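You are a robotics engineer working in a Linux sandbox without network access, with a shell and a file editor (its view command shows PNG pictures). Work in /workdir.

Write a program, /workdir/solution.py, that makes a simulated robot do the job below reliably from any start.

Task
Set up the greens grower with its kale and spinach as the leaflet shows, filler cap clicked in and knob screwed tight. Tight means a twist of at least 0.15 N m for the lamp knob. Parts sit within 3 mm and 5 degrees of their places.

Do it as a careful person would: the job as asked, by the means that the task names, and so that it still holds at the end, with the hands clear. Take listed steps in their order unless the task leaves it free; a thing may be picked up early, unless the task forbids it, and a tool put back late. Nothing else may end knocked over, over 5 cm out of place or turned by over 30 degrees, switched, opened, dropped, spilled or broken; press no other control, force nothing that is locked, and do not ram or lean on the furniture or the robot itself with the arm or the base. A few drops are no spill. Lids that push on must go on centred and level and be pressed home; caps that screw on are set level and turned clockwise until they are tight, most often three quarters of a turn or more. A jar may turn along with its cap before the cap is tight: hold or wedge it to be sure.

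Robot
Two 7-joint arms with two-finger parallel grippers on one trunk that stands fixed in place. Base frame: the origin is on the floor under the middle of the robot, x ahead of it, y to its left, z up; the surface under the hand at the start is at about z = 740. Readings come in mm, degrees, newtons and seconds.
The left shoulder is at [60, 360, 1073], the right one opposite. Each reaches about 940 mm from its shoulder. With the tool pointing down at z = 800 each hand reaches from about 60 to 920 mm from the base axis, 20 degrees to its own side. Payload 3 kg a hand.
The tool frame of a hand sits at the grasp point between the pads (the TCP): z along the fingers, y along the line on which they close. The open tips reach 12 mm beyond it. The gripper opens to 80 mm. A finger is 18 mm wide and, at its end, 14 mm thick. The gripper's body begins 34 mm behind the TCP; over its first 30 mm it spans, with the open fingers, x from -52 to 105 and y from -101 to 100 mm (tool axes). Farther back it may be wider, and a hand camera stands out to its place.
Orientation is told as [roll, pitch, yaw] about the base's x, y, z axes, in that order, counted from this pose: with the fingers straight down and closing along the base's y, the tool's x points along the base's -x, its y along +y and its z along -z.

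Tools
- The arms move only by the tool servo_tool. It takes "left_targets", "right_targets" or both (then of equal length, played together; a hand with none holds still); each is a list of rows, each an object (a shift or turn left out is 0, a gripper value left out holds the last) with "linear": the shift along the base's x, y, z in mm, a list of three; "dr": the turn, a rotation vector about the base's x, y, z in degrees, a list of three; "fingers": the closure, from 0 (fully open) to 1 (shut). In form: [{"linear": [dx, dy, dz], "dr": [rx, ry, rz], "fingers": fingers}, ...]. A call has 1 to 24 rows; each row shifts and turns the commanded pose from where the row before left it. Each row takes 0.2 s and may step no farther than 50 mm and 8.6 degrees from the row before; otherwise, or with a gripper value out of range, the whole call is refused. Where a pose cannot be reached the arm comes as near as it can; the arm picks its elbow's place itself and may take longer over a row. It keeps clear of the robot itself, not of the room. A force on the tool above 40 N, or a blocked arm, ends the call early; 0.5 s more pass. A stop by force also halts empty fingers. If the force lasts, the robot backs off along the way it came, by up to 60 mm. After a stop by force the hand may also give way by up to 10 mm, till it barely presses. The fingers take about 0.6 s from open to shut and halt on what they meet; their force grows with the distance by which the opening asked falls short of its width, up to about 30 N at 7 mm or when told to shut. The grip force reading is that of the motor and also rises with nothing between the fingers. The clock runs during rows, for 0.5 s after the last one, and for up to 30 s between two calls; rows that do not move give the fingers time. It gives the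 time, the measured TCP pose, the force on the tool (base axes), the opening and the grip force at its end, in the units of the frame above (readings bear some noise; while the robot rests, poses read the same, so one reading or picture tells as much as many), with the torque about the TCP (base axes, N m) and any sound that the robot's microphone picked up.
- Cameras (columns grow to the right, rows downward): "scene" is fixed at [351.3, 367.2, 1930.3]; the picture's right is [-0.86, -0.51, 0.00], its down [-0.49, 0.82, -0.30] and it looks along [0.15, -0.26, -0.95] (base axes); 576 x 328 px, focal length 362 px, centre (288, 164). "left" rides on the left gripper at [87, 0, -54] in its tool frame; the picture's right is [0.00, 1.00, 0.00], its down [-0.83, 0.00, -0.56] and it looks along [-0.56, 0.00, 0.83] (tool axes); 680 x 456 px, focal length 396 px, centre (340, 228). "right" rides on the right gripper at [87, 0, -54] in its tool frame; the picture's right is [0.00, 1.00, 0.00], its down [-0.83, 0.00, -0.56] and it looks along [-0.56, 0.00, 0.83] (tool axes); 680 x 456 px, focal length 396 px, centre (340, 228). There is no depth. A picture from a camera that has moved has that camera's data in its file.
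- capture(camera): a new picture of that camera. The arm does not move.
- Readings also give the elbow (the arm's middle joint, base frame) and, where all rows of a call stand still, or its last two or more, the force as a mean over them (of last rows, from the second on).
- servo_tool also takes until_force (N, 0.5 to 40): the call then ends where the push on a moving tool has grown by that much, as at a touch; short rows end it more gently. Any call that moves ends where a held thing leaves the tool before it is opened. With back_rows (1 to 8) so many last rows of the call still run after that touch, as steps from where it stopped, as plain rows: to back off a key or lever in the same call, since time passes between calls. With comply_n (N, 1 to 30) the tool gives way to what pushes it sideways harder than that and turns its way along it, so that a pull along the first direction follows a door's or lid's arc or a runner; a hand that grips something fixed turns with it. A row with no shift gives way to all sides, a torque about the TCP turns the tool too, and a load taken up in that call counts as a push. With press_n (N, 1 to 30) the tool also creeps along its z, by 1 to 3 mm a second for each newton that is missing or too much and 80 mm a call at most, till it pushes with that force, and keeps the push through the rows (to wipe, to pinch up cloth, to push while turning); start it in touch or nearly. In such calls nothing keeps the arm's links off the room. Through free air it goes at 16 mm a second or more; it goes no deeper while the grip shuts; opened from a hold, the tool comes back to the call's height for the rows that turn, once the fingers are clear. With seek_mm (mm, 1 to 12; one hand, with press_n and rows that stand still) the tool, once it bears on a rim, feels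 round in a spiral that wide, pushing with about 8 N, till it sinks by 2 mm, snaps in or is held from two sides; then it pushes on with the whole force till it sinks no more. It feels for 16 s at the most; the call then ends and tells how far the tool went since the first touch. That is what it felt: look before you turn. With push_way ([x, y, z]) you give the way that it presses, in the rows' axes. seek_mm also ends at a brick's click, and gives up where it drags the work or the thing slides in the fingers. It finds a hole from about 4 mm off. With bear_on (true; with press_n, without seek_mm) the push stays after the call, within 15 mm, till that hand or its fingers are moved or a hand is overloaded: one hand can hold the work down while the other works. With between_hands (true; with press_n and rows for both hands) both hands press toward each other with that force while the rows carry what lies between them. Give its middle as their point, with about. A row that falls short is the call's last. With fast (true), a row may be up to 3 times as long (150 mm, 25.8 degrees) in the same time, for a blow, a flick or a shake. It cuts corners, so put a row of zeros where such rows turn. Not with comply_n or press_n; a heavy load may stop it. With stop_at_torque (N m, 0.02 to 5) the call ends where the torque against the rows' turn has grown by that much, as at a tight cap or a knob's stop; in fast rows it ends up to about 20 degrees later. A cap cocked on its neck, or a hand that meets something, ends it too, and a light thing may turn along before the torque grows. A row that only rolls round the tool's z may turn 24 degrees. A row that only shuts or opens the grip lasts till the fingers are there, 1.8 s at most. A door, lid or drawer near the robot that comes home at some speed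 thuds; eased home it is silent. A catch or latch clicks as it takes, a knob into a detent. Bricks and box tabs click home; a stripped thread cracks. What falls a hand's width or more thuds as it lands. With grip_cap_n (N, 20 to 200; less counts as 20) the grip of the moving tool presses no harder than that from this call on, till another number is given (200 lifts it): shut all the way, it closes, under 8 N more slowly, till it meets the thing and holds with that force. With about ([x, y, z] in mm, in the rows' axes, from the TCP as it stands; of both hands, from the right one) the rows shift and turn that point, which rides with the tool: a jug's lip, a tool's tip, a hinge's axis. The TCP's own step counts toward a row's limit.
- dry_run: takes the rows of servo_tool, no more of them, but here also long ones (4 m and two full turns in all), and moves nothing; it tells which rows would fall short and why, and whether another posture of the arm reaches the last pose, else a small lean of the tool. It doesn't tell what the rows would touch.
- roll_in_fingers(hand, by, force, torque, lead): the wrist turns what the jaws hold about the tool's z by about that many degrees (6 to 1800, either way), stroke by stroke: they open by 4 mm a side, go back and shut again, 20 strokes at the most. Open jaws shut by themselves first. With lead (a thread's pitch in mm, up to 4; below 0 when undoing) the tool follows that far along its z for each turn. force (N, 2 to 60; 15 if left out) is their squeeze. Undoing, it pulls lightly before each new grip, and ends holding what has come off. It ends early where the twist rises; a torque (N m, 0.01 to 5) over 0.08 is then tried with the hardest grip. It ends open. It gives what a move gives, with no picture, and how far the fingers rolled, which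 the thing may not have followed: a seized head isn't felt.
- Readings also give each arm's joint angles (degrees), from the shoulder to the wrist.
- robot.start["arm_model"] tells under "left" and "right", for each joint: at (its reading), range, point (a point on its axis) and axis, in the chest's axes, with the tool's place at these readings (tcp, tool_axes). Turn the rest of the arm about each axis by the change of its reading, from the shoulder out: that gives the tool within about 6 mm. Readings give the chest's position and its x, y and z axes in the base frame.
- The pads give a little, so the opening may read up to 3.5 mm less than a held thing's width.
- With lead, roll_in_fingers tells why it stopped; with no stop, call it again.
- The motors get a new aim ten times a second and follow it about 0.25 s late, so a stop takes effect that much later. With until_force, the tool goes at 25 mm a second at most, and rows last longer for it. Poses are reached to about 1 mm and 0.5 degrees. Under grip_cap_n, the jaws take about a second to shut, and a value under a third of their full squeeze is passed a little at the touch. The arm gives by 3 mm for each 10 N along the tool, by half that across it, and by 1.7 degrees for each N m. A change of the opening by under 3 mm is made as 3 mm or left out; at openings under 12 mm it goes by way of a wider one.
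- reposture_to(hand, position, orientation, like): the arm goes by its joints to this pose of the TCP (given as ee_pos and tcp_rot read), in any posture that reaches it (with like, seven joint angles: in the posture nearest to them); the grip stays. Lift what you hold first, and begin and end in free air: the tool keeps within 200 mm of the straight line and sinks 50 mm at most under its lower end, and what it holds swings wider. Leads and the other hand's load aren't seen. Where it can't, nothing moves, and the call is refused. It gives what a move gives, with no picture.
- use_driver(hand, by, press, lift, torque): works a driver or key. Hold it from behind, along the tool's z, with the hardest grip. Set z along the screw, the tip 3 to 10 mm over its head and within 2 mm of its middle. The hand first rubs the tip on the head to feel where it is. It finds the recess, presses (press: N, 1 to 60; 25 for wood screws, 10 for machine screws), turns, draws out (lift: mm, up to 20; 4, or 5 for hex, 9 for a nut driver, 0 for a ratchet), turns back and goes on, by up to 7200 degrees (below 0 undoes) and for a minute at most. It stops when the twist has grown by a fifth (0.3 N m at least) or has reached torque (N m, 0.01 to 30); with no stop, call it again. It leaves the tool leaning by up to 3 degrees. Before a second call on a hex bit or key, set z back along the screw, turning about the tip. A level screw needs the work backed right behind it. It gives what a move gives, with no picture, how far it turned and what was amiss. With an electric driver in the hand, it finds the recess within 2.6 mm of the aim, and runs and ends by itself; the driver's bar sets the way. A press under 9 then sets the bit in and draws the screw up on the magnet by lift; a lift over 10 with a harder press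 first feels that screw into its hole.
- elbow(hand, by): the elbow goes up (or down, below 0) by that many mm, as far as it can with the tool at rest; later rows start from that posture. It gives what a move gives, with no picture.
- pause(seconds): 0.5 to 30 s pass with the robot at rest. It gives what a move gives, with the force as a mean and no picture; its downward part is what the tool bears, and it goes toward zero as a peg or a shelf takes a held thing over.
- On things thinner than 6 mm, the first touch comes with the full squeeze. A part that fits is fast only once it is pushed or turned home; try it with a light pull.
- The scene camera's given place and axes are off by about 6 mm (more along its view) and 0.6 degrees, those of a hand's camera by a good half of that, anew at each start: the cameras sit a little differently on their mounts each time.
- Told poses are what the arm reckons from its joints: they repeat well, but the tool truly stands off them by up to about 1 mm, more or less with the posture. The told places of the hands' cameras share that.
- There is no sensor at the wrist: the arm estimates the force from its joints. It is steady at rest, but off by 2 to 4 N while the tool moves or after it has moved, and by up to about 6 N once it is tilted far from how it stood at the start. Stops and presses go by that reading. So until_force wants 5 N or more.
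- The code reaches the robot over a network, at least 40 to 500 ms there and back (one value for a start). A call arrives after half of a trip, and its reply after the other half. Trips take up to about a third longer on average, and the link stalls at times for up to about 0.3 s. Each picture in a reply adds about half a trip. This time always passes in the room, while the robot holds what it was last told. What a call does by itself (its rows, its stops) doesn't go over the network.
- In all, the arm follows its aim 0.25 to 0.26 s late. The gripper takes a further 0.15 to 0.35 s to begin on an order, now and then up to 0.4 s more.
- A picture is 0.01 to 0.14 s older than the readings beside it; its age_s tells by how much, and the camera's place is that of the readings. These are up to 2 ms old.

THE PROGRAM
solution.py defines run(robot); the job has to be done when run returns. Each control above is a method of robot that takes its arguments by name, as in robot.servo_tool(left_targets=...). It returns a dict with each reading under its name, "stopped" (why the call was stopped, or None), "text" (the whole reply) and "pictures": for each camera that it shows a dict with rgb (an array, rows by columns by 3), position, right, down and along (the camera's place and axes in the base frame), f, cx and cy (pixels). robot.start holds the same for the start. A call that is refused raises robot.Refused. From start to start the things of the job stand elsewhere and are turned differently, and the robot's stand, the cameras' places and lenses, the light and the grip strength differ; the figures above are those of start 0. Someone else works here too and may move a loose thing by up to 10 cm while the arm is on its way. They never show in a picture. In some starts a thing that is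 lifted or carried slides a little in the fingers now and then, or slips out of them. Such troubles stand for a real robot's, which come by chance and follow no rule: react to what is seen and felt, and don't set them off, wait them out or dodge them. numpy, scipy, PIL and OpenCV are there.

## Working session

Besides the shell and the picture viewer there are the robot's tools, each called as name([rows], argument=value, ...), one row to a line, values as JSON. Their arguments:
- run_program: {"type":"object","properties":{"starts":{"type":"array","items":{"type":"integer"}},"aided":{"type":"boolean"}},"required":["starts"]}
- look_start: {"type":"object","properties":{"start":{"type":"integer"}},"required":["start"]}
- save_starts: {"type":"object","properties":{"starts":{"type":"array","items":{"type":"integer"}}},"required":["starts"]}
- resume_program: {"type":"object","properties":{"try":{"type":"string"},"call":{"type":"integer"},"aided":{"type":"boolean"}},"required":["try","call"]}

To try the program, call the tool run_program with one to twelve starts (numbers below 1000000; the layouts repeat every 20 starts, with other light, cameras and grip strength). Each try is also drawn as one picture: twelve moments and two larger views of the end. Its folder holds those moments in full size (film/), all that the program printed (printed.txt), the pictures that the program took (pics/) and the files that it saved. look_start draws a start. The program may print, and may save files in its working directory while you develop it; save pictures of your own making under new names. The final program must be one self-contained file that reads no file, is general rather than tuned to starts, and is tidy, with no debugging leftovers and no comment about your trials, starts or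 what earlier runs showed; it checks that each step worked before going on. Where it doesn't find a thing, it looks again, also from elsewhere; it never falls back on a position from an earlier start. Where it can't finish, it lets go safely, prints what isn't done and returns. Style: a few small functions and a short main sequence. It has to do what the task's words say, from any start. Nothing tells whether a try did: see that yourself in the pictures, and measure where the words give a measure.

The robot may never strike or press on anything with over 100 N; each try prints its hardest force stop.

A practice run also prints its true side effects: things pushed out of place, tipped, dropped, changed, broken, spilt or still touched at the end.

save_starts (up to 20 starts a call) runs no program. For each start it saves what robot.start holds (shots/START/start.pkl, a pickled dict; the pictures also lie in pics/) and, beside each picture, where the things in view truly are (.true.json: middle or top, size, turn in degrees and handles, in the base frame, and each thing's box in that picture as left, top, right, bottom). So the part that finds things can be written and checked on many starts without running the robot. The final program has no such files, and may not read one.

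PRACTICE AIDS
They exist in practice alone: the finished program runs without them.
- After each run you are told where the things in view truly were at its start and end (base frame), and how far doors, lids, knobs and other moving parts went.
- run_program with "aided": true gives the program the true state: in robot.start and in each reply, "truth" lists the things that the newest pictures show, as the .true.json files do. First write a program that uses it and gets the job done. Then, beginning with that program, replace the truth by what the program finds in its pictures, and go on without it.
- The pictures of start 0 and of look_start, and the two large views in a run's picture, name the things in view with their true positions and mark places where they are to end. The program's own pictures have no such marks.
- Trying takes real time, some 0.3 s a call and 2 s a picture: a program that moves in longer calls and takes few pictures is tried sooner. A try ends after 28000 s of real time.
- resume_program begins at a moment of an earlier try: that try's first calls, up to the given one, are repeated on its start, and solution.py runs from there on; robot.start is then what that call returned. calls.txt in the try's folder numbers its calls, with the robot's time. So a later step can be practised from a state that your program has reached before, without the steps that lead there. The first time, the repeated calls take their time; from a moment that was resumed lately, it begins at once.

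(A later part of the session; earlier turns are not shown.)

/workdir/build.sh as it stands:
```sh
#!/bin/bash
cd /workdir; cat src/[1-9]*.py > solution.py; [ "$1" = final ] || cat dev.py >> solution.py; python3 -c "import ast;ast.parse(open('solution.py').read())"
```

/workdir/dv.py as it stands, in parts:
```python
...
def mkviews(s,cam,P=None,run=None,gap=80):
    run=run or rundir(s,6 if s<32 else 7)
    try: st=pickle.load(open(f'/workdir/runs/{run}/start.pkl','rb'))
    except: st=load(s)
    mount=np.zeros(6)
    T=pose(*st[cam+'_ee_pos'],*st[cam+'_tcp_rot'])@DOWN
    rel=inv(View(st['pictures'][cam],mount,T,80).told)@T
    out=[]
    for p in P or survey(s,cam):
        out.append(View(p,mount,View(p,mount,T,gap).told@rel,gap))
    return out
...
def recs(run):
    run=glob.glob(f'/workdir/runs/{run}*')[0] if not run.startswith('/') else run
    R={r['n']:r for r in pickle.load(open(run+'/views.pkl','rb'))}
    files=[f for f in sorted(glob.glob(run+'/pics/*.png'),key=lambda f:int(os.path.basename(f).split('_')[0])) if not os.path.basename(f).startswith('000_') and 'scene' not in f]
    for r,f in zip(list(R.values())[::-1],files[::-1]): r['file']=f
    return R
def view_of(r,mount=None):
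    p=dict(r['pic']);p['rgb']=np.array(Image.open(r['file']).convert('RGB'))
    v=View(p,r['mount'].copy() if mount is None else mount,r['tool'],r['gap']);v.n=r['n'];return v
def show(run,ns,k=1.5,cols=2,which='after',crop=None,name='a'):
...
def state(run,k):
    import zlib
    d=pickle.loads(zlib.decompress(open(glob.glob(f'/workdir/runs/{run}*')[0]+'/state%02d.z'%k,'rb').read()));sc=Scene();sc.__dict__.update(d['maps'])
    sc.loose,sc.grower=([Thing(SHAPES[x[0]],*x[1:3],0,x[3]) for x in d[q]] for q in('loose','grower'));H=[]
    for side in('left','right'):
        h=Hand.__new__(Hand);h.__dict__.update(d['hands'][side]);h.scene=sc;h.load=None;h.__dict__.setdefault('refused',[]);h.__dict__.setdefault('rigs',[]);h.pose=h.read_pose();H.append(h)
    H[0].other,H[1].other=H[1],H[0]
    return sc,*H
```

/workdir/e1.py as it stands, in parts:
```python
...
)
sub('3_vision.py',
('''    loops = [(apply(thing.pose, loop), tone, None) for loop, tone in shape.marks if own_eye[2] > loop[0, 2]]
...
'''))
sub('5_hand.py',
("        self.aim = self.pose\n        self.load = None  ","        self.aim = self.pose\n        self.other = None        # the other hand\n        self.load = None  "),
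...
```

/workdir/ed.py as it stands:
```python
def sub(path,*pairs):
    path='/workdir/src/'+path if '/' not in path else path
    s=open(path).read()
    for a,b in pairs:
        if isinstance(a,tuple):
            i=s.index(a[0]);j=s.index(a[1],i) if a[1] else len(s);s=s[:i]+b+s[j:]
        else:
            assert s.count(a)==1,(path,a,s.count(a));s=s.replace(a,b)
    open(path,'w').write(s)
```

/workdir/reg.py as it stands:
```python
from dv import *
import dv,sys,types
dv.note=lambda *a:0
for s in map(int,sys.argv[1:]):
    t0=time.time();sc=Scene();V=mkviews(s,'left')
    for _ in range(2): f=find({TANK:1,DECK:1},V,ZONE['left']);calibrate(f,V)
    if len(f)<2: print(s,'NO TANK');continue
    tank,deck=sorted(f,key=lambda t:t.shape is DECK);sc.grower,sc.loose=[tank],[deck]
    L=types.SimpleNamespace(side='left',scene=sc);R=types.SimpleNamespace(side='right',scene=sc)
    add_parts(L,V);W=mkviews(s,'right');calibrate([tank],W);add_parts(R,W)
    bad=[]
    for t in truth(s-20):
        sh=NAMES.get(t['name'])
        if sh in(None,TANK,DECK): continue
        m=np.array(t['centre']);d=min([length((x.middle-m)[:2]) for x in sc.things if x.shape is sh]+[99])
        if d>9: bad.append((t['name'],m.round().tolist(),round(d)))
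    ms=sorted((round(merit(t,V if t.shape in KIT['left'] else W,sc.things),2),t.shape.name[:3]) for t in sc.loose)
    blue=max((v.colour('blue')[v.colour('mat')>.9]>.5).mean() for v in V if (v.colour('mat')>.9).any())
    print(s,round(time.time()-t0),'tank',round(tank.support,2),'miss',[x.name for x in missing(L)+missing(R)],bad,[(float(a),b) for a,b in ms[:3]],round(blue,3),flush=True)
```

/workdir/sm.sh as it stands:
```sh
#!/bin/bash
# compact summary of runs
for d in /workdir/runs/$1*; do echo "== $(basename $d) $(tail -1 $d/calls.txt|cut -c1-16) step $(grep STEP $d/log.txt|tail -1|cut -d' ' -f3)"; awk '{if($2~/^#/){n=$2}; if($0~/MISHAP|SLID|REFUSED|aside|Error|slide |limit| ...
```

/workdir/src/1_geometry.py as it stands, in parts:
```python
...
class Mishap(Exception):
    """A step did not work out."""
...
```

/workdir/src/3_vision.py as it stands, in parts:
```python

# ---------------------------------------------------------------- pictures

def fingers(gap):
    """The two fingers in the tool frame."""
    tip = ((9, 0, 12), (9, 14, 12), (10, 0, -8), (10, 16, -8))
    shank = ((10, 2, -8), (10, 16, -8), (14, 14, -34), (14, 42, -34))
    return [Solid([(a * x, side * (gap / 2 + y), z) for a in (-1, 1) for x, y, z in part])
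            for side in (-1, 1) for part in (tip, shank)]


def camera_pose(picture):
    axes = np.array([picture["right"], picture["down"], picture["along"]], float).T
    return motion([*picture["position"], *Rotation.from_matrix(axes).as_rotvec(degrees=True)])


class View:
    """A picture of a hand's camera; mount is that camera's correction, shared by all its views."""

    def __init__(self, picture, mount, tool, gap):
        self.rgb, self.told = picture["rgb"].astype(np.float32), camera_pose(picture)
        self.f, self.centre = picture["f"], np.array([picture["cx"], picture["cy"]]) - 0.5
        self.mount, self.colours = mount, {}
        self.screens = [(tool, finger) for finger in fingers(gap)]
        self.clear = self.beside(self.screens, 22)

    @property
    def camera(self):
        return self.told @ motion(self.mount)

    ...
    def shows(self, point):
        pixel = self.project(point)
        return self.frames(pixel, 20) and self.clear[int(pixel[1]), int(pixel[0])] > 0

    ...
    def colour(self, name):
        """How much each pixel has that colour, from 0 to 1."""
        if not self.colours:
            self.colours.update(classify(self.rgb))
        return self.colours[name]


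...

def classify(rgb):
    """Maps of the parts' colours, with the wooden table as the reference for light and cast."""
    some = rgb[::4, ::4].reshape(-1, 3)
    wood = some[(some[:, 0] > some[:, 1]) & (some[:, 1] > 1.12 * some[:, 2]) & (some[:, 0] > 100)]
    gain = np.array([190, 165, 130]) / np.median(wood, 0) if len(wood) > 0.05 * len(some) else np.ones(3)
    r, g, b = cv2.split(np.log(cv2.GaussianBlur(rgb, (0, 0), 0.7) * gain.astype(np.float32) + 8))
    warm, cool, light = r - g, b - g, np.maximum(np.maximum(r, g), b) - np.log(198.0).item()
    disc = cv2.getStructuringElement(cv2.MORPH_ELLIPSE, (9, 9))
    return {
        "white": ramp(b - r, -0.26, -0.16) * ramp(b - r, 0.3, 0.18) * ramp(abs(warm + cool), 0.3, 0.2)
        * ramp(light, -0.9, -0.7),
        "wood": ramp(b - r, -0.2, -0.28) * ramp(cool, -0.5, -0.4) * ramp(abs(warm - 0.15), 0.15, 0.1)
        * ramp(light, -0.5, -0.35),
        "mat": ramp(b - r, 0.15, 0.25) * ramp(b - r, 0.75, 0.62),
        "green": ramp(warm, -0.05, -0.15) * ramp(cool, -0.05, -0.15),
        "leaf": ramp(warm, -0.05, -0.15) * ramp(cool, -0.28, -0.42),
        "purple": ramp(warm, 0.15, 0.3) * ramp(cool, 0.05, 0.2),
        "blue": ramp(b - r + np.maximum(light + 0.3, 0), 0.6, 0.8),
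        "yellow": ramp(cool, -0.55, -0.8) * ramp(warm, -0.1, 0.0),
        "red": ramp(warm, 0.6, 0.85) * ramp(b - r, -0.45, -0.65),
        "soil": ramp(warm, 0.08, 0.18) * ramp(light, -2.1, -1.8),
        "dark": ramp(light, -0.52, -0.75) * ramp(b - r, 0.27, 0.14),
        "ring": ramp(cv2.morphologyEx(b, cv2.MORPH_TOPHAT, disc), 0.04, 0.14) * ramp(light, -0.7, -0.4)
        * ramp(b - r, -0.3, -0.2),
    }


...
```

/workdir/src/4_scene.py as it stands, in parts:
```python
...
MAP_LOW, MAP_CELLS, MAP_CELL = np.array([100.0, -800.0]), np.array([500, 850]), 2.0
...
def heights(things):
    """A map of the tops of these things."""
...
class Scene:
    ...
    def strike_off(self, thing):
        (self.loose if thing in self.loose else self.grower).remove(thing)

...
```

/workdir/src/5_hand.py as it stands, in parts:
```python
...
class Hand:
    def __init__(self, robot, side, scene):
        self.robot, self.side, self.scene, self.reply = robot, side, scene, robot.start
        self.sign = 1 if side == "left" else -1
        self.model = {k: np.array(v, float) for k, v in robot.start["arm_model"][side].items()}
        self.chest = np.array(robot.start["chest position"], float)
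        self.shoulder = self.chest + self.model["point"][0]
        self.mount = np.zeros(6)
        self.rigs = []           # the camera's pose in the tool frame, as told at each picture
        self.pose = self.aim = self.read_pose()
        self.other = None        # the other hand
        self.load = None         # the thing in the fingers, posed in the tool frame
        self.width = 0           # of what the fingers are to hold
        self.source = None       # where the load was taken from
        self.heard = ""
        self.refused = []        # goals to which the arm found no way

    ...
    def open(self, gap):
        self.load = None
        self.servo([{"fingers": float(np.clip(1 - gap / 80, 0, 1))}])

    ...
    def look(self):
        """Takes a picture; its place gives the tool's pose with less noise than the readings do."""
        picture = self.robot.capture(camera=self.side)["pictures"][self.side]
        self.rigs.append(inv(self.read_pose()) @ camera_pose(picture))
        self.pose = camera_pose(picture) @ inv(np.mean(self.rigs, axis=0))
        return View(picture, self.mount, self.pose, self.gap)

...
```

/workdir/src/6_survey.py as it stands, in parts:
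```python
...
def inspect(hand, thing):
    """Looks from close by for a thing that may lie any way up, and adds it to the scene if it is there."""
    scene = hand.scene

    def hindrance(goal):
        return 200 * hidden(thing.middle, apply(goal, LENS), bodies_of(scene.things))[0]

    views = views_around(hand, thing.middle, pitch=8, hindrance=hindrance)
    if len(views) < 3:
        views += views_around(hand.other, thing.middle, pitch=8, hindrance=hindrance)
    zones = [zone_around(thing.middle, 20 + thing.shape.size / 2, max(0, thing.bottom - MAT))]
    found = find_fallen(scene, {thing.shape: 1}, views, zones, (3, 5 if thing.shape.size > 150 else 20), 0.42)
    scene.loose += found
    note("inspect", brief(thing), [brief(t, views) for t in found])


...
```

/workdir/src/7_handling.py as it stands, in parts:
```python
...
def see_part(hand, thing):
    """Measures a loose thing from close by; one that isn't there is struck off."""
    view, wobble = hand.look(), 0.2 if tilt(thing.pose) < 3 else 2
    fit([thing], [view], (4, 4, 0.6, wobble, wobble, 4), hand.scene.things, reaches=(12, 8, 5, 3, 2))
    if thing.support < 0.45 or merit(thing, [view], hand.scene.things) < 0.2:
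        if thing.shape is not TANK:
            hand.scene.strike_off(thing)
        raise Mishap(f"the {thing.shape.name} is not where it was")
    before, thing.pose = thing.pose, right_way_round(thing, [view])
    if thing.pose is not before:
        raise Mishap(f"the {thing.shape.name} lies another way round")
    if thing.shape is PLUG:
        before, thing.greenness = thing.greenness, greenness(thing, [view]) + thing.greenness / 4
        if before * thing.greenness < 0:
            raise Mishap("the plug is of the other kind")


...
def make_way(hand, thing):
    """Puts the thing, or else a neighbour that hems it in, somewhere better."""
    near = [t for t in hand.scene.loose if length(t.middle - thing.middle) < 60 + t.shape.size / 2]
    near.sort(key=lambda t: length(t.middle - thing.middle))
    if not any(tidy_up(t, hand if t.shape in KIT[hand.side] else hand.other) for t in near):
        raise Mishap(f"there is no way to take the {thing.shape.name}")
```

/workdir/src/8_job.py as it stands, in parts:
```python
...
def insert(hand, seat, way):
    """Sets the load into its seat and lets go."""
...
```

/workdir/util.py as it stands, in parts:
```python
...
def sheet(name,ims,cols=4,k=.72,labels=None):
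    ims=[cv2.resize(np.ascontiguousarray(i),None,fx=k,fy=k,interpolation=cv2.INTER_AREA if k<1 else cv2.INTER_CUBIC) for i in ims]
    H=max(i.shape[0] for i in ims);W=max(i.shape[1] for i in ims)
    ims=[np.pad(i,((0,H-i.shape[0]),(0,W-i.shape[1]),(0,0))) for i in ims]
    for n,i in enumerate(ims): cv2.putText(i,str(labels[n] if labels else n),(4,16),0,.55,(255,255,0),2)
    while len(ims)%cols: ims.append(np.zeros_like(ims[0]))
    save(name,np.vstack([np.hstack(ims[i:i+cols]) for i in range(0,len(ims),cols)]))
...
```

View /workdir/v/a.png

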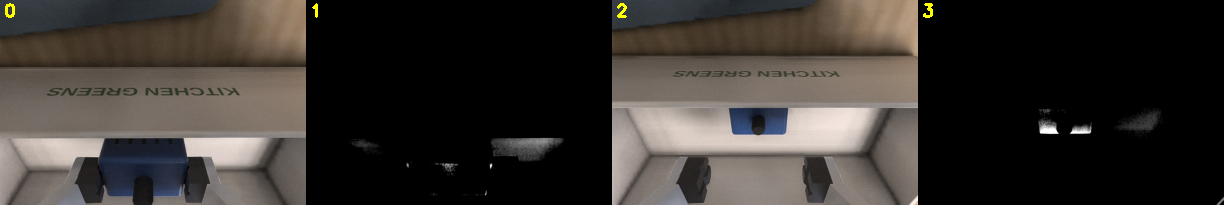

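```bash
cd /workdir && python3 - <<'E'
from dv import *
for run in ('016_start65','016_start63','016_start64','013_start49','013_start61'):
  R=recs(run);W=[];M=[]
  for n,r in R.items():
    if r['side']!='right': continue
    rgb=np.array(Image.open(r['file']).convert('RGB')).astype(float);some=rgb[::4,::4].reshape(-1,3)
    wood = some[(some[:, 0] > some[:, 1]) & (some[:, 1] > 1.12 * some[:, 2]) & (some[:, 0] > 100)]
    if len(wood)>.05*len(some): w=np.median(wood,0);W.append([w[1],w[0]/w[1],w[2]/w[1]]);M.append(some.mean())
  W=np.array(W);print(run,len(W),np.percentile(W,[2,10,50,90,98],axis=0).T.round(2).tolist(),np.percentile(M,[2,10,50,90,98]).round())
E
```

```text
016_start65 94 [[108.46, 131.3, 155.5, 174.7, 181.42], [1.16, 1.19, 1.21, 1.21, 1.22], [0.74, 0.75, 0.77, 0.79, 0.85]] [ 90. 104. 126. 143. 152.]
016_start63 97 [[105.0, 131.2, 158.0, 188.4, 198.16], [1.13, 1.13, 1.15, 1.16, 1.17], [0.78, 0.79, 0.81, 0.84, 0.86]] [ 98. 111. 130. 148. 158.]
016_start64 62 [[129.22, 138.1, 154.5, 166.0, 171.34], [1.15, 1.15, 1.16, 1.17, 1.18], [0.77, 0.77, 0.8, 0.82, 0.82]] [112. 120. 132. 143. 149.]
013_start49 67 [[105.28, 113.6, 137.0, 173.6, 194.68], [1.11, 1.12, 1.15, 1.17, 1.17], [0.74, 0.75, 0.77, 0.83, 0.85]] [101. 111. 121. 146. 152.]
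013_start61 87 [[103.44, 117.0, 149.0, 167.4, 173.96], [1.1, 1.1, 1.11, 1.13, 1.14], [0.78, 0.78, 0.79, 0.82, 0.83]] [102. 107. 132. 144. 150.]
```

```bash
cd /workdir && cat > /tmp/e.py <<'E'
import sys; sys.path.insert(0,'/workdir')
from ed import sub
sub('3_vision.py',('''class View:
    """A picture of a hand's camera; mount is that camera's correction, shared by all its views."""

    def __init__(self, picture, mount, tool, gap):
''','''def wood_in(rgb):
    """A list with the table's colour in the picture; it is empty if little of the table shows."""
    r, g, b = some = rgb[::4, ::4].reshape(-1, 3).T
    wood = (r > g) & (g > 1.12 * b) & (r > 100)
    return [np.median(some[:, wood], axis=1)] if wood.mean() > 0.05 else []


class View:
    """A picture of a hand's camera.

    All views of a camera share its correction, mount, and the colours of the table that it saw, woods.
    """

    def __init__(self, picture, mount, woods, tool, gap):
'''),('''        self.mount, self.colours = mount, {}
''','''        self.mount, self.woods, self.colours = mount, woods, {}
        woods += wood_in(self.rgb)
'''),('classify(self.rgb))','classify(self.rgb, np.median(self.woods or [WOOD], axis=0)))'),
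(('def classify(rgb):','    r, g, b = cv2.split'),'''def classify(rgb, usual_wood):
    """Maps of the parts' colours, with the wooden table as the reference for light and cast."""
    gain = WOOD / usual_wood * usual_wood[1] / (wood_in(rgb) or [usual_wood])[0][1]
'''),('np.maximum(light + 0.3, 0)','np.clip(light + 0.3, 0, 0.25)'),
('''def fingers(gap):''','''WOOD = np.array([190.0, 165.0, 130.0])


def fingers(gap):'''))
sub('3_vision.py',('pictures\n\nWOOD','pictures\n\nWOOD'))
sub('5_hand.py',('self.mount = np.zeros(6)','self.mount, self.woods = np.zeros(6), []'),('View(picture, self.mount, self.pose','View(picture, self.mount, self.woods, self.pose'))
sub('/workdir/dv.py',("View(st['pictures'][cam],mount,T,80)","View(st['pictures'][cam],mount,[],T,80)"),("View(p,mount,View(p,mount,T,gap).told@rel,gap)","View(p,mount,woods,camera_pose(p)@rel,gap)"),("    mount=np.zeros(6)\n    T=","    mount=np.zeros(6);woods=[]\n    T="),
("else mount,r['tool']","else mount,_WOODS.setdefault((os.path.dirname(r['file']),r['side']),[]),r['tool']"),("def view_of","_WOODS={}\ndef view_of"))
E
python3 /tmp/e.py; sed -i "s/h.__dict__.setdefault('rigs',\[\]);/h.__dict__.setdefault('rigs',[]);h.__dict__.setdefault('woods',[]);/" dv.py dev.py; ./build.sh;  export OMP_NUM_THREADS=1 OPENBLAS_NUM_THREADS=1; python3 a4.py a > o1.txt 2>&1 & python3 reg.py 20 23 25 27 32 37 > o2.txt 2>&1; wait; cat o1.txt o2.txt | sed 's/np.float64//g;s/np.float32//g' | cut -c1-170
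```

```text
016_start64 (57, 59, 61) [(('pum', 654, -10, 769, 90, 0.85), [1.0, -0.1, -0.0], (0.61), 0)] 2
016_start64 (87, 89, 91) [(('pum', 654, -10, 769, 90, 0.93), [1.0, -0.1, -0.0], (0.65), 0)] 2
016_start65 (278, 280, 282) [] 1
016_start65 (294, 296, 298) [] 1
016_start65 (316, 318, 320) [] 2
016_start63 (282, 284, 286) [] 1
016_start63 (298, 300, 302) [(('plu', 659, -278, 781, 0, 1.0), [-0.0, -0.0, 1.0], (0.84), (0.72))] 1
014_start44 (377, 379, 381) [(('fil', 333, 26, 752, 180, 0.99), [0.0, -0.0, -1.0], (0.48), 0)] 1
014_start44 (355, 357, 359) [(('fil', 340, 14, 757, 93, 0.93), [-0.0, 1.0, -0.1], (0.77), 0)] 1
014_start44 (306, 308, 310) [(('kno', 346, 122, 755, 86, 0.98), [0.0, 1.0, 0.1], (0.92), 0)] 1
014_start44 (328, 330, 332) [(('kno', 347, 133, 750, 180, 0.86), [0.0, 0.0, -1.0], (0.62), 0)] 1
20 23 tank 1.0 miss [] [] [(0.66, 'dec'), (0.7, 'gau'), (0.72, 'dom')] 0.0
23 22 tank 0.99 miss [] [] [(0.66, 'dec'), (0.66, 'gau'), (0.72, 'plu')] 0.0
25 21 tank 0.88 miss [] [] [(0.59, 'pos'), (0.68, 'dec'), (0.69, 'pum')] 0.0
27 22 tank 0.83 miss [] [] [(0.6, 'plu'), (0.64, 'dec'), (0.65, 'gau')] 0.0
32 22 tank 0.9 miss [] [('spinach plug', [788.0, -128.0, 751.0], 11)] [(0.6, 'plu'), (0.65, 'gau'), (0.66, 'plu')] 0.0
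37 21 tank 0.93 miss [] [] [(0.64, 'dec'), (0.69, 'gau'), (0.71, 'plu')] 0.0
```

```bash
cd /workdir && python3 - <<'E'
from ed import sub
sub('6_survey.py',('else 20), 0.42)','else 20), 0.36)'))
sub('7_handling.py',('''        raise Mishap(f"there is no way to take''','''        hand.scene.strike_off(thing)
        raise Mishap(f"there is no way to take'''))
E
./build.sh
```

```text
(no output)
```

run_program(starts=[66,67,68,69])

```text
start 66: the program ran to its end; ended at 2699 s after 1094 calls; force stops 0; side effects: none; picture: runs/019_start66/film.png
truly, at the start (base frame, mm): grower tank middle [613.0, 201.0, 775.0], turned -169.0 degrees; water pump middle [713.0, 18.0, 771.0], turned -90.0 degrees; planting deck middle [669.0, 516.0, 765.0], turned -82.0 degrees; net basket middle [493.0, 18.0, 774.0], turned -90.0 degrees; kale plug middle [571.0, -147.0, 773.0], turned -23.0 degrees; clear dome middle [641.0, 18.0, 767.0], turned -90.0 degrees; net basket middle [493.0, -54.0, 774.0], turned -90.0 degrees; kale plug middle [567.0, 18.0, 773.0], turned -90.0 degrees; clear dome middle [641.0, -54.0, 767.0], turned -90.0 degrees; net basket middle [493.0, -126.0, 774.0], turned -90.0 degrees; spinach plug middle [784.0, -133.0, 751.0], turned -96.0 degrees; clear dome middle [641.0, -126.0, 767.0], turned -90.0 degrees; net basket middle [373.0, -2.0, 766.0], turned 82.0 degrees; spinach plug middle [588.0, -60.0, 773.0], turned 120.0 degrees; clear dome middle [585.0, -245.0, 765.0], turned -78.0 degrees; water gauge middle [713.0, -198.0, 784.0], turned -90.0 degrees
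truly, at the end (base frame, mm): grower tank middle [515.0, 138.0, 775.0], turned -165.0 degrees; planting deck middle [510.0, 155.0, 820.0], turned -165.0 degrees; net basket middle [544.0, 145.0, 801.0], turned -78.0 degrees; kale plug middle [543.0, 145.0, 804.0], turned 15.0 degrees; clear dome middle [486.0, 130.0, 837.0], turned -116.0 degrees; net basket middle [486.0, 130.0, 801.0], turned -73.0 degrees; kale plug middle [602.0, 160.0, 804.0], turned -96.0 degrees; clear dome middle [602.0, 161.0, 837.0], turned -98.0 degrees; net basket middle [602.0, 161.0, 801.0], turned -86.0 degrees; spinach plug middle [428.0, 115.0, 804.0], turned 0.0 degrees; clear dome middle [544.0, 145.0, 837.0], turned -108.0 degrees; net basket middle [428.0, 115.0, 801.0], turned 90.0 degrees; spinach plug middle [486.0, 129.0, 804.0], turned 144.0 degrees; clear dome middle [428.0, 114.0, 837.0], turned -23.0 degrees; water gauge middle [579.0, 208.0, 795.0], turned -5.0 degrees; lamp post middle [529.0, 81.0, 863.0], turned -165.0 degrees
Stopped, as there is no way to take the knob. Not fitted: knob.

start 67: the program ran to its end; ended at 995 s after 508 calls; force stops 0; side effects: none; picture: runs/019_start67/film.png
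truly, at the start (base frame, mm): grower tank middle [687.0, 59.0, 775.0], turned 176.0 degrees; water pump middle [775.0, -76.0, 767.0], turned 174.0 degrees; planting deck middle [720.0, 313.0, 765.0], turned -89.0 degrees; net basket middle [543.0, -132.0, 774.0], turned -90.0 degrees; kale plug middle [642.0, -267.0, 773.0], turned 80.0 degrees; clear dome middle [691.0, -132.0, 767.0], turned -90.0 degrees; net basket middle [543.0, -204.0, 774.0], turned -90.0 degrees; kale plug middle [633.0, -150.0, 773.0], turned 15.0 degrees; clear dome middle [691.0, -204.0, 767.0], turned -90.0 degrees; net basket middle [523.0, -281.0, 774.0], turned 95.0 degrees; spinach plug middle [833.0, -301.0, 751.0], turned 112.0 degrees; clear dome middle [691.0, -276.0, 767.0], turned -90.0 degrees; net basket middle [452.0, -235.0, 766.0], turned -169.0 degrees; spinach plug middle [596.0, -264.0, 773.0], turned -127.0 degrees; clear dome middle [691.0, -348.0, 767.0], turned -90.0 degrees; water gauge middle [763.0, -348.0, 784.0], turned -90.0 degrees
truly, at the end (base frame, mm): grower tank middle [621.0, 16.0, 775.0], turned 175.0 degrees; planting deck middle [623.0, 34.0, 820.0], turned 174.0 degrees; net basket middle [652.0, 13.0, 801.0], turned -84.0 degrees; kale plug middle [651.0, 12.0, 804.0], turned 103.0 degrees; clear dome middle [533.0, 25.0, 837.0], turned -127.0 degrees; net basket middle [712.0, 7.0, 801.0], turned -72.0 degrees; clear dome middle [711.0, 8.0, 837.0], turned -98.0 degrees; net basket middle [592.0, 19.0, 801.0], turned 117.0 degrees; spinach plug middle [533.0, 25.0, 804.0], turned 160.0 degrees; clear dome middle [592.0, 19.0, 837.0], turned -67.0 degrees; net basket middle [532.0, 25.0, 801.0], turned -153.0 degrees; spinach plug middle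 [593.0, 18.0, 804.0], turned -109.0 degrees; clear dome middle [651.0, 13.0, 837.0], turned -96.0 degrees; water gauge middle [706.0, 59.0, 795.0], turned -15.0 degrees; lamp post middle [616.0, -42.0, 863.0], turned -5.0 degrees; lamp hood middle [620.0, -3.0, 941.0], turned 175.0 degrees

start 68: the program ran to its end; ended at 1598 s after 502 calls; force stops 0; side effects: none; picture: runs/019_start68/film.png
truly, at the start (base frame, mm): grower tank middle [717.0, 207.0, 775.0], turned 174.0 degrees; water pump middle [829.0, -2.0, 771.0], turned -173.0 degrees; planting deck middle [767.0, 527.0, 765.0], turned -81.0 degrees; net basket middle [677.0, -171.0, 774.0], turned -121.0 degrees; kale plug middle [661.0, 33.0, 751.0], turned 23.0 degrees; clear dome middle [741.0, -32.0, 767.0], turned -90.0 degrees; net basket middle [571.0, -40.0, 774.0], turned 14.0 degrees; kale plug middle [644.0, -50.0, 773.0], turned -133.0 degrees; clear dome middle [741.0, -104.0, 767.0], turned -90.0 degrees; net basket middle [593.0, -176.0, 774.0], turned -90.0 degrees; spinach plug middle [845.0, -319.0, 751.0], turned -27.0 degrees; clear dome middle [741.0, -176.0, 767.0], turned -90.0 degrees; net basket middle [492.0, -117.0, 766.0], turned -163.0 degrees; spinach plug middle [667.0, -104.0, 773.0], turned -90.0 degrees; clear dome middle [756.0, -283.0, 767.0], turned 58.0 degrees; water gauge middle [813.0, -248.0, 784.0], turned -90.0 degrees
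truly, at the end (base frame, mm): grower tank middle [574.0, 97.0, 775.0], turned 165.0 degrees; water pump middle [820.0, -22.0, 771.0], turned -171.0 degrees; planting deck middle [767.0, 527.0, 765.0], turned -81.0 degrees; net basket middle [677.0, -178.0, 774.0], turned -120.0 degrees; kale plug middle [592.0, 21.0, 751.0], turned -177.0 degrees; clear dome middle [738.0, -37.0, 767.0], turned -89.0 degrees; net basket middle [568.0, -50.0, 774.0], turned 15.0 degrees; kale plug middle [641.0, -58.0, 773.0], turned -131.0 degrees; clear dome middle [740.0, -109.0, 767.0], turned -89.0 degrees; net basket middle [594.0, -185.0, 774.0], turned -89.0 degrees; spinach plug middle [845.0, -319.0, 751.0], turned -27.0 degrees; clear dome middle [742.0, -181.0, 767.0], turned -89.0 degrees; net basket middle [492.0, -117.0, 766.0], turned -163.0 degrees; spinach plug middle [666.0, -111.0, 773.0], turned -89.0 degrees; clear dome middle [759.0, -288.0, 767.0], turned 59.0 degrees; water gauge middle [815.0, -251.0, 784.0], turned -88.0 degrees
Stopped, as no pump is in sight. Not fitted: pump, deck, basket, basket, basket, basket, kale plug, kale plug, spinach plug, spinach plug, dome, dome, dome, dome, gauge, filler cap, post, lamp, knob.

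start 69: the program ran to its end; ended at 1400 s after 629 calls; force stops 0; side effects: none; picture: runs/019_start69/film.png
truly, at the start (base frame, mm): grower tank middle [592.0, 73.0, 775.0], turned 6.0 degrees; water pump middle [713.0, -132.0, 771.0], turned -90.0 degrees; planting deck middle [680.0, 330.0, 765.0], turned -89.0 degrees; net basket middle [493.0, -132.0, 774.0], turned -90.0 degrees; kale plug middle [567.0, -276.0, 773.0], turned -90.0 degrees; clear dome middle [641.0, -132.0, 767.0], turned -90.0 degrees; net basket middle [493.0, -204.0, 774.0], turned -90.0 degrees; kale plug middle [572.0, -174.0, 773.0], turned 134.0 degrees; clear dome middle [641.0, -204.0, 767.0], turned -90.0 degrees; net basket middle [493.0, -276.0, 774.0], turned -90.0 degrees; spinach plug middle [588.0, -324.0, 773.0], turned -104.0 degrees; clear dome middle [641.0, -276.0, 767.0], turned -90.0 degrees; net basket middle [394.0, -144.0, 766.0], turned -57.0 degrees; spinach plug middle [548.0, -234.0, 773.0], turned -116.0 degrees; clear dome middle [641.0, -348.0, 767.0], turned -90.0 degrees; water gauge middle [713.0, -348.0, 784.0], turned -90.0 degrees
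truly, at the end (base frame, mm): grower tank middle [592.0, 73.0, 775.0], turned 6.0 degrees; planting deck middle [594.0, 56.0, 820.0], turned 6.0 degrees; net basket middle [503.0, 65.0, 801.0], turned -74.0 degrees; kale plug middle [503.0, 65.0, 804.0], turned -23.0 degrees; clear dome middle [503.0, 65.0, 837.0], turned -106.0 degrees; net basket middle [562.0, 71.0, 801.0], turned -62.0 degrees; kale plug middle [562.0, 72.0, 804.0], turned 92.0 degrees; clear dome middle [562.0, 71.0, 837.0], turned -85.0 degrees; net basket middle [622.0, 77.0, 801.0], turned -55.0 degrees; spinach plug middle [682.0, 83.0, 804.0], turned -88.0 degrees; clear dome middle [681.0, 84.0, 837.0], turned -55.0 degrees; net basket middle [681.0, 83.0, 801.0], turned -60.0 degrees; spinach plug middle [622.0, 77.0, 804.0], turned -89.0 degrees; clear dome middle [622.0, 77.0, 837.0], turned -26.0 degrees; water gauge middle [519.0, 15.0, 795.0], turned -4.0 degrees; lamp post middle [467.0, 327.0, 763.0], turned 24.0 degrees
Stopped, as there is no way to take the post. Not fitted: post, lamp, knob.
```

```bash
cd /workdir; ./sm.sh 019 140 26 | grep -v SLID
```

```text
== 019_start66 1091 2699.1 s re step 18
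#17 slide [110. 40. -0.] [0. 0. 0.] [40. 58. 58.]
#21 MISHAP the tank is not where it was
#33 slide [157. -31. -0.] [0. 0. 0.] [-128. 0. 58.]
#251 MISHAP the plug slipped out
#293 inspect ('plu', 793, -127, 752, 88, 0.92, 0.24) []
#312 inspect ('plu', 793, -128, 752, 87, 0.91, 0.22) []
#332 inspect ('plu', 793, -128, 752, 87, 0.91, 0.22) [('plu', 803, -128, 752, 89, 0.49, 0.15)]
#342 #342 REFUSED reposture_to it found no way there; nothing moved [429.0, 102.0, 992.0] [-16.0, 89.0, -101.0] [35.0, 14.0, 2.0, 134.0, 117
#342 MISHAP the robot refused: it found no way there; nothing moved
#369 #369 REFUSED reposture_to it found no way there; nothing moved [433.0, 103.0, 993.0] [26.0, 90.0, -39.0] [29.0, 22.0, 3.0, 122.0, 95.0,
#369 MISHAP the robot refused: it found no way there; nothing moved
#386 aside right plug 90 to 90 False [ 620. -390.]
#408 inspect ('plu', 620, -390, 753, 90, 0.0, 0.4) [('plu', 619, -389, 751, 86, 0.96, 0.34)]
#466 MISHAP the grower is not where it was
#586 MISHAP there is no way to take the post
#602 inspect ('pos', 773, 431, 753, 87, 0.7) []
#618 inspect ('pos', 457, 488, 763, 90, 0.76) [('pos', 457, 487, 764, 90, 0.86)]
#637 #637 REFUSED reposture_to it found no way there; nothing moved [407.0, 202.0, 1058.0] [-0.0, -8.0, -45.0] [61.0, 22.0, -0.0, 91.0, -8.0
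#661 MISHAP the post does not go in
#720 MISHAP the post does not go in
== 019_start67 508 994.6 s repo step 18
#17 slide [67. 45. -0.] [0. 0. 0.] [40. 58. 58.]
#82 MISHAP there is no way to take the deck
#108 inspect ('dec', 719, 312, 765, 0, 0.54) [('dec', 720, 312, 765, 0, 0.63)]
#444 MISHAP there is no way to take the lamp
#460 inspect ('lam', 589, 310, 760, 0, 0.9) [('lam', 589, 310, 760, 0, 0.95)]
== 019_start68 502 1597.5 s rep step 0
#17 slide [135. 125. 0.] [ -0. -0. -10.] [40. 58. 58.]
#87 aside right pump 0 to 0 True [ 616. -424.]
#98 MISHAP the pump slipped out
#106 inspect ('pum', 822, -24, 771, 0, 0.86) []
#116 inspect ('pum', 822, -23, 771, 0, 0.89) []
#130 inspect ('pum', 822, -24, 771, 0, 0.89) []
#141 inspect ('pum', 822, -24, 771, 0, 0.87) []
#153 inspect ('pum', 822, -24, 771, 0, 0.87) []
#153 MISHAP no pump is in sight
#164 inspect ('pum', 822, -24, 770, 13, 0.69) []
#174 inspect ('pum', 822, -24, 771, 0, 0.92) []
#188 inspect ('pum', 822, -24, 771, 0, 0.92) []
#199 inspect ('pum', 822, -24, 771, 0, 0.9) []
#211 inspect ('pum', 822, -24, 771, 0, 0.9) []
#211 MISHAP no pump is in sight
#222 inspect ('pum', 822, -24, 771, 0, 0.91) []
#232 inspect ('pum', 822, -23, 771, 0, 0.92) []
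#246 inspect ('pum', 822, -24, 771, 0, 0.91) []
#257 inspect ('pum', 822, -24, 771, 0, 0.88) []
#269 inspect ('pum', 822, -24, 771, 0, 0.88) []
#269 MISHAP no pump is in sight
#280 inspect ('pum', 823, -24, 771, 6, 0.74) []
#290 inspect ('pum', 822, -23, 771, 0, 0.92) []
#304 inspect ('pum', 822, -24, 771, 0, 0.9) []
#315 inspect ('pum', 822, -24, 771, 0, 0.89) []
#327 inspect ('pum', 822, -24, 771, 0, 0.89) []
== 019_start69 628 1399.6 s rep step 16
#173 MISHAP the fingers missed the plug
#191 inspect ('plu', 526, -124, 759, 86, 0.92, -0.24) [('plu', 527, -124, 759, 85, 0.95, -0.23)]
#220 #220 REFUSED reposture_to it found no way there; nothing moved [560.0, 76.0, 955.0] [1.0, 73.0, 109.0] [60.0, 61.0, -5.0, 55.0, -52.0, 
#220 MISHAP the robot refused: it found no way there; nothing moved
#237 aside right plug 85 to 90 False [334. 128.]
#259 inspect ('plu', 334, 128, 753, 90, 0.0, -0.58) [('plu', 334, 130, 751, 86, 0.86, -0.1)]
#444 MISHAP there is no way to take the post
#460 inspect ('pos', 468, 343, 754, 90, 0.67) []
#466 inspect ('pos', 764, 216, 764, 90, 0.49) []
#482 inspect ('pos', 777, 381, 752, 90, 0.58) [('pos', 776, 379, 754, 90, 0.55)]
#486 MISHAP there is no way to take the post
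#502 inspect ('pos', 763, 203, 761, 90, 0.47) []
#508 inspect ('pos', 468, 340, 756, 90, 0.7) []
#524 inspect ('pos', 776, 381, 752, 90, 0.58) [('pos', 776, 344, 754, 90, 0.52)]
#528 MISHAP there is no way to take the post
#544 inspect ('pos', 762, 226, 762, 94, 0.59) [('pos', 775, 341, 755, 90, 0.48)]
#548 MISHAP there is no way to take the post
#564 inspect ('pos', 762, 220, 762, 84, 0.67) [('pos', 776, 317, 754, 90, 0.43)]
#568 MISHAP there is no way to take the post
#584 inspect ('pos', 761, 230, 763, 84, 0.65) [('pos', 776, 319, 753, 90, 0.48)]
#588 MISHAP there is no way to take the post
#604 inspect ('pos', 761, 229, 763, 81, 0.67) [('pos', 776, 343, 753, 90, 0.49)]
#608 MISHAP there is no way to take the post
#624 inspect ('pos', 763, 227, 761, 89, 0.71) [('pos', 776, 343, 754, 90, 0.48)]
#628 MISHAP there is no way to take the post
```

```bash
cd /workdir && cat > a2.py <<'E'
from dv import *
import sys
ims=[]
for a in sys.argv[1:]:
    r,k=a.split(':');sc,L,R=state(r,int(k))
    im=np.zeros((*MAP_CELLS,3),np.uint8);im[sc.wood]=(190,160,120);im[sc.mat]=(80,110,160);im[sc.leaflet]=255;im[heights(sc.things)>0]=(255,0,0)
    ims.append(cv2.resize(im[::-1,::-1],None,fx=.55,fy=.55,interpolation=cv2.INTER_AREA))
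sheet('a',ims,2,1,sys.argv[1:])
E
python3 a2.py 019_start67:1 019_start69:16 019_start68:0 019_start66:16
```

```text
(no output)
```

View /workdir/v/a.png

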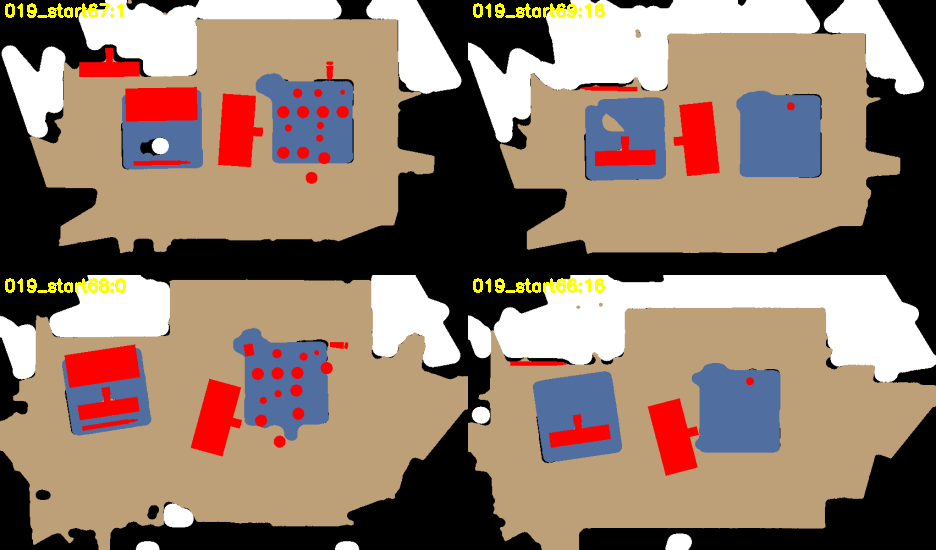

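```bash
cd /workdir; ls; wc -l src/*.py dev.py; ls runs 2>/dev/null | tail -10; cat build.sh sm.sh lg.sh resume.sh
```

```text
a1.py
a2.py
a3.py
a4.py
a5.py
a6.py
build.sh
cache
cal1.pkl
cal1.py
col.py
dev.py
dv.py
e1.py
ed.py
exp1.py
exp2.py
explib.py
geo.py
lab.py
lf.py
lg.sh
m1.py
m10.py
m2.py
m3.py
m4.py
m5.py
m6.py
m7.py
m8.py
m9.py
o1.txt
o2.txt
ov.py
pics
reg.py
reg2.py
resume.sh
runs
shots
sm.sh
solution.py
src
src_v13
start0
t1.py
t2.py
t3.py
t4.py
t5.py
t6.py
util.py
v
  145 src/1_geometry.py
  122 src/2_parts.py
  460 src/3_vision.py
  100 src/4_scene.py
  203 src/5_hand.py
  205 src/6_survey.py
  249 src/7_handling.py
  294 src/8_job.py
  103 dev.py
 1881 total
016_start62
016_start63
016_start64
016_start65
017_start65
018_start65
019_start66
019_start67
019_start68
019_start69
#!/bin/bash
cd /workdir; cat src/[1-9]*.py > solution.py; [ "$1" = final ] || cat dev.py >> solution.py; python3 -c "import ast;ast.parse(open('solution.py').read())"
#!/bin/bash
# compact summary of runs
for d in /workdir/runs/$1*; do echo "== $(basename $d) $(tail -1 $d/calls.txt|cut -c1-16) step $(grep STEP $d/log.txt|tail -1|cut -d' ' -f3)"; awk '{if($2~/^#/){n=$2}; if($0~/MISHAP|SLID|REFUSED|aside|Error|slide |limit|crack|INJECT|inspect|after seek/){$1=n;print}}' $d/log.txt | sed 's/; the commanded.*//;s/stopped in row//;s/{.*STOP//' | cut -c1-${2:-130} | head -${3:-14}; done
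#!/bin/bash
# usage: lg.sh run from to
f=$(ls -d /workdir/runs/$1*|head -1)/log.txt
awk -v a=${2:-0} -v b=${3:-99999} '{if($2~/^#/){n=substr($2,2)+0}; if(n>=a&&n<=b)print}' $f | grep -v capture | sed "s/'grip_cap_n'/cap/;s/'until_force'/until/;s/'//g;s/, /,/g;s/  */ /g;s/: /:/g" | cut -c1-${4:-260}
#!/bin/bash
# usage: resume.sh RUN step [upto]
cd /workdir; ./build.sh; d=$(ls -d runs/$1*|head -1); f=$d/state$(printf %02d $2).z
echo "_STATE='$(base64 -w0 $f)';_UPTO=${3:-99}" >> solution.py; grep "STEP $2 " $d/log.txt; basename $d
```

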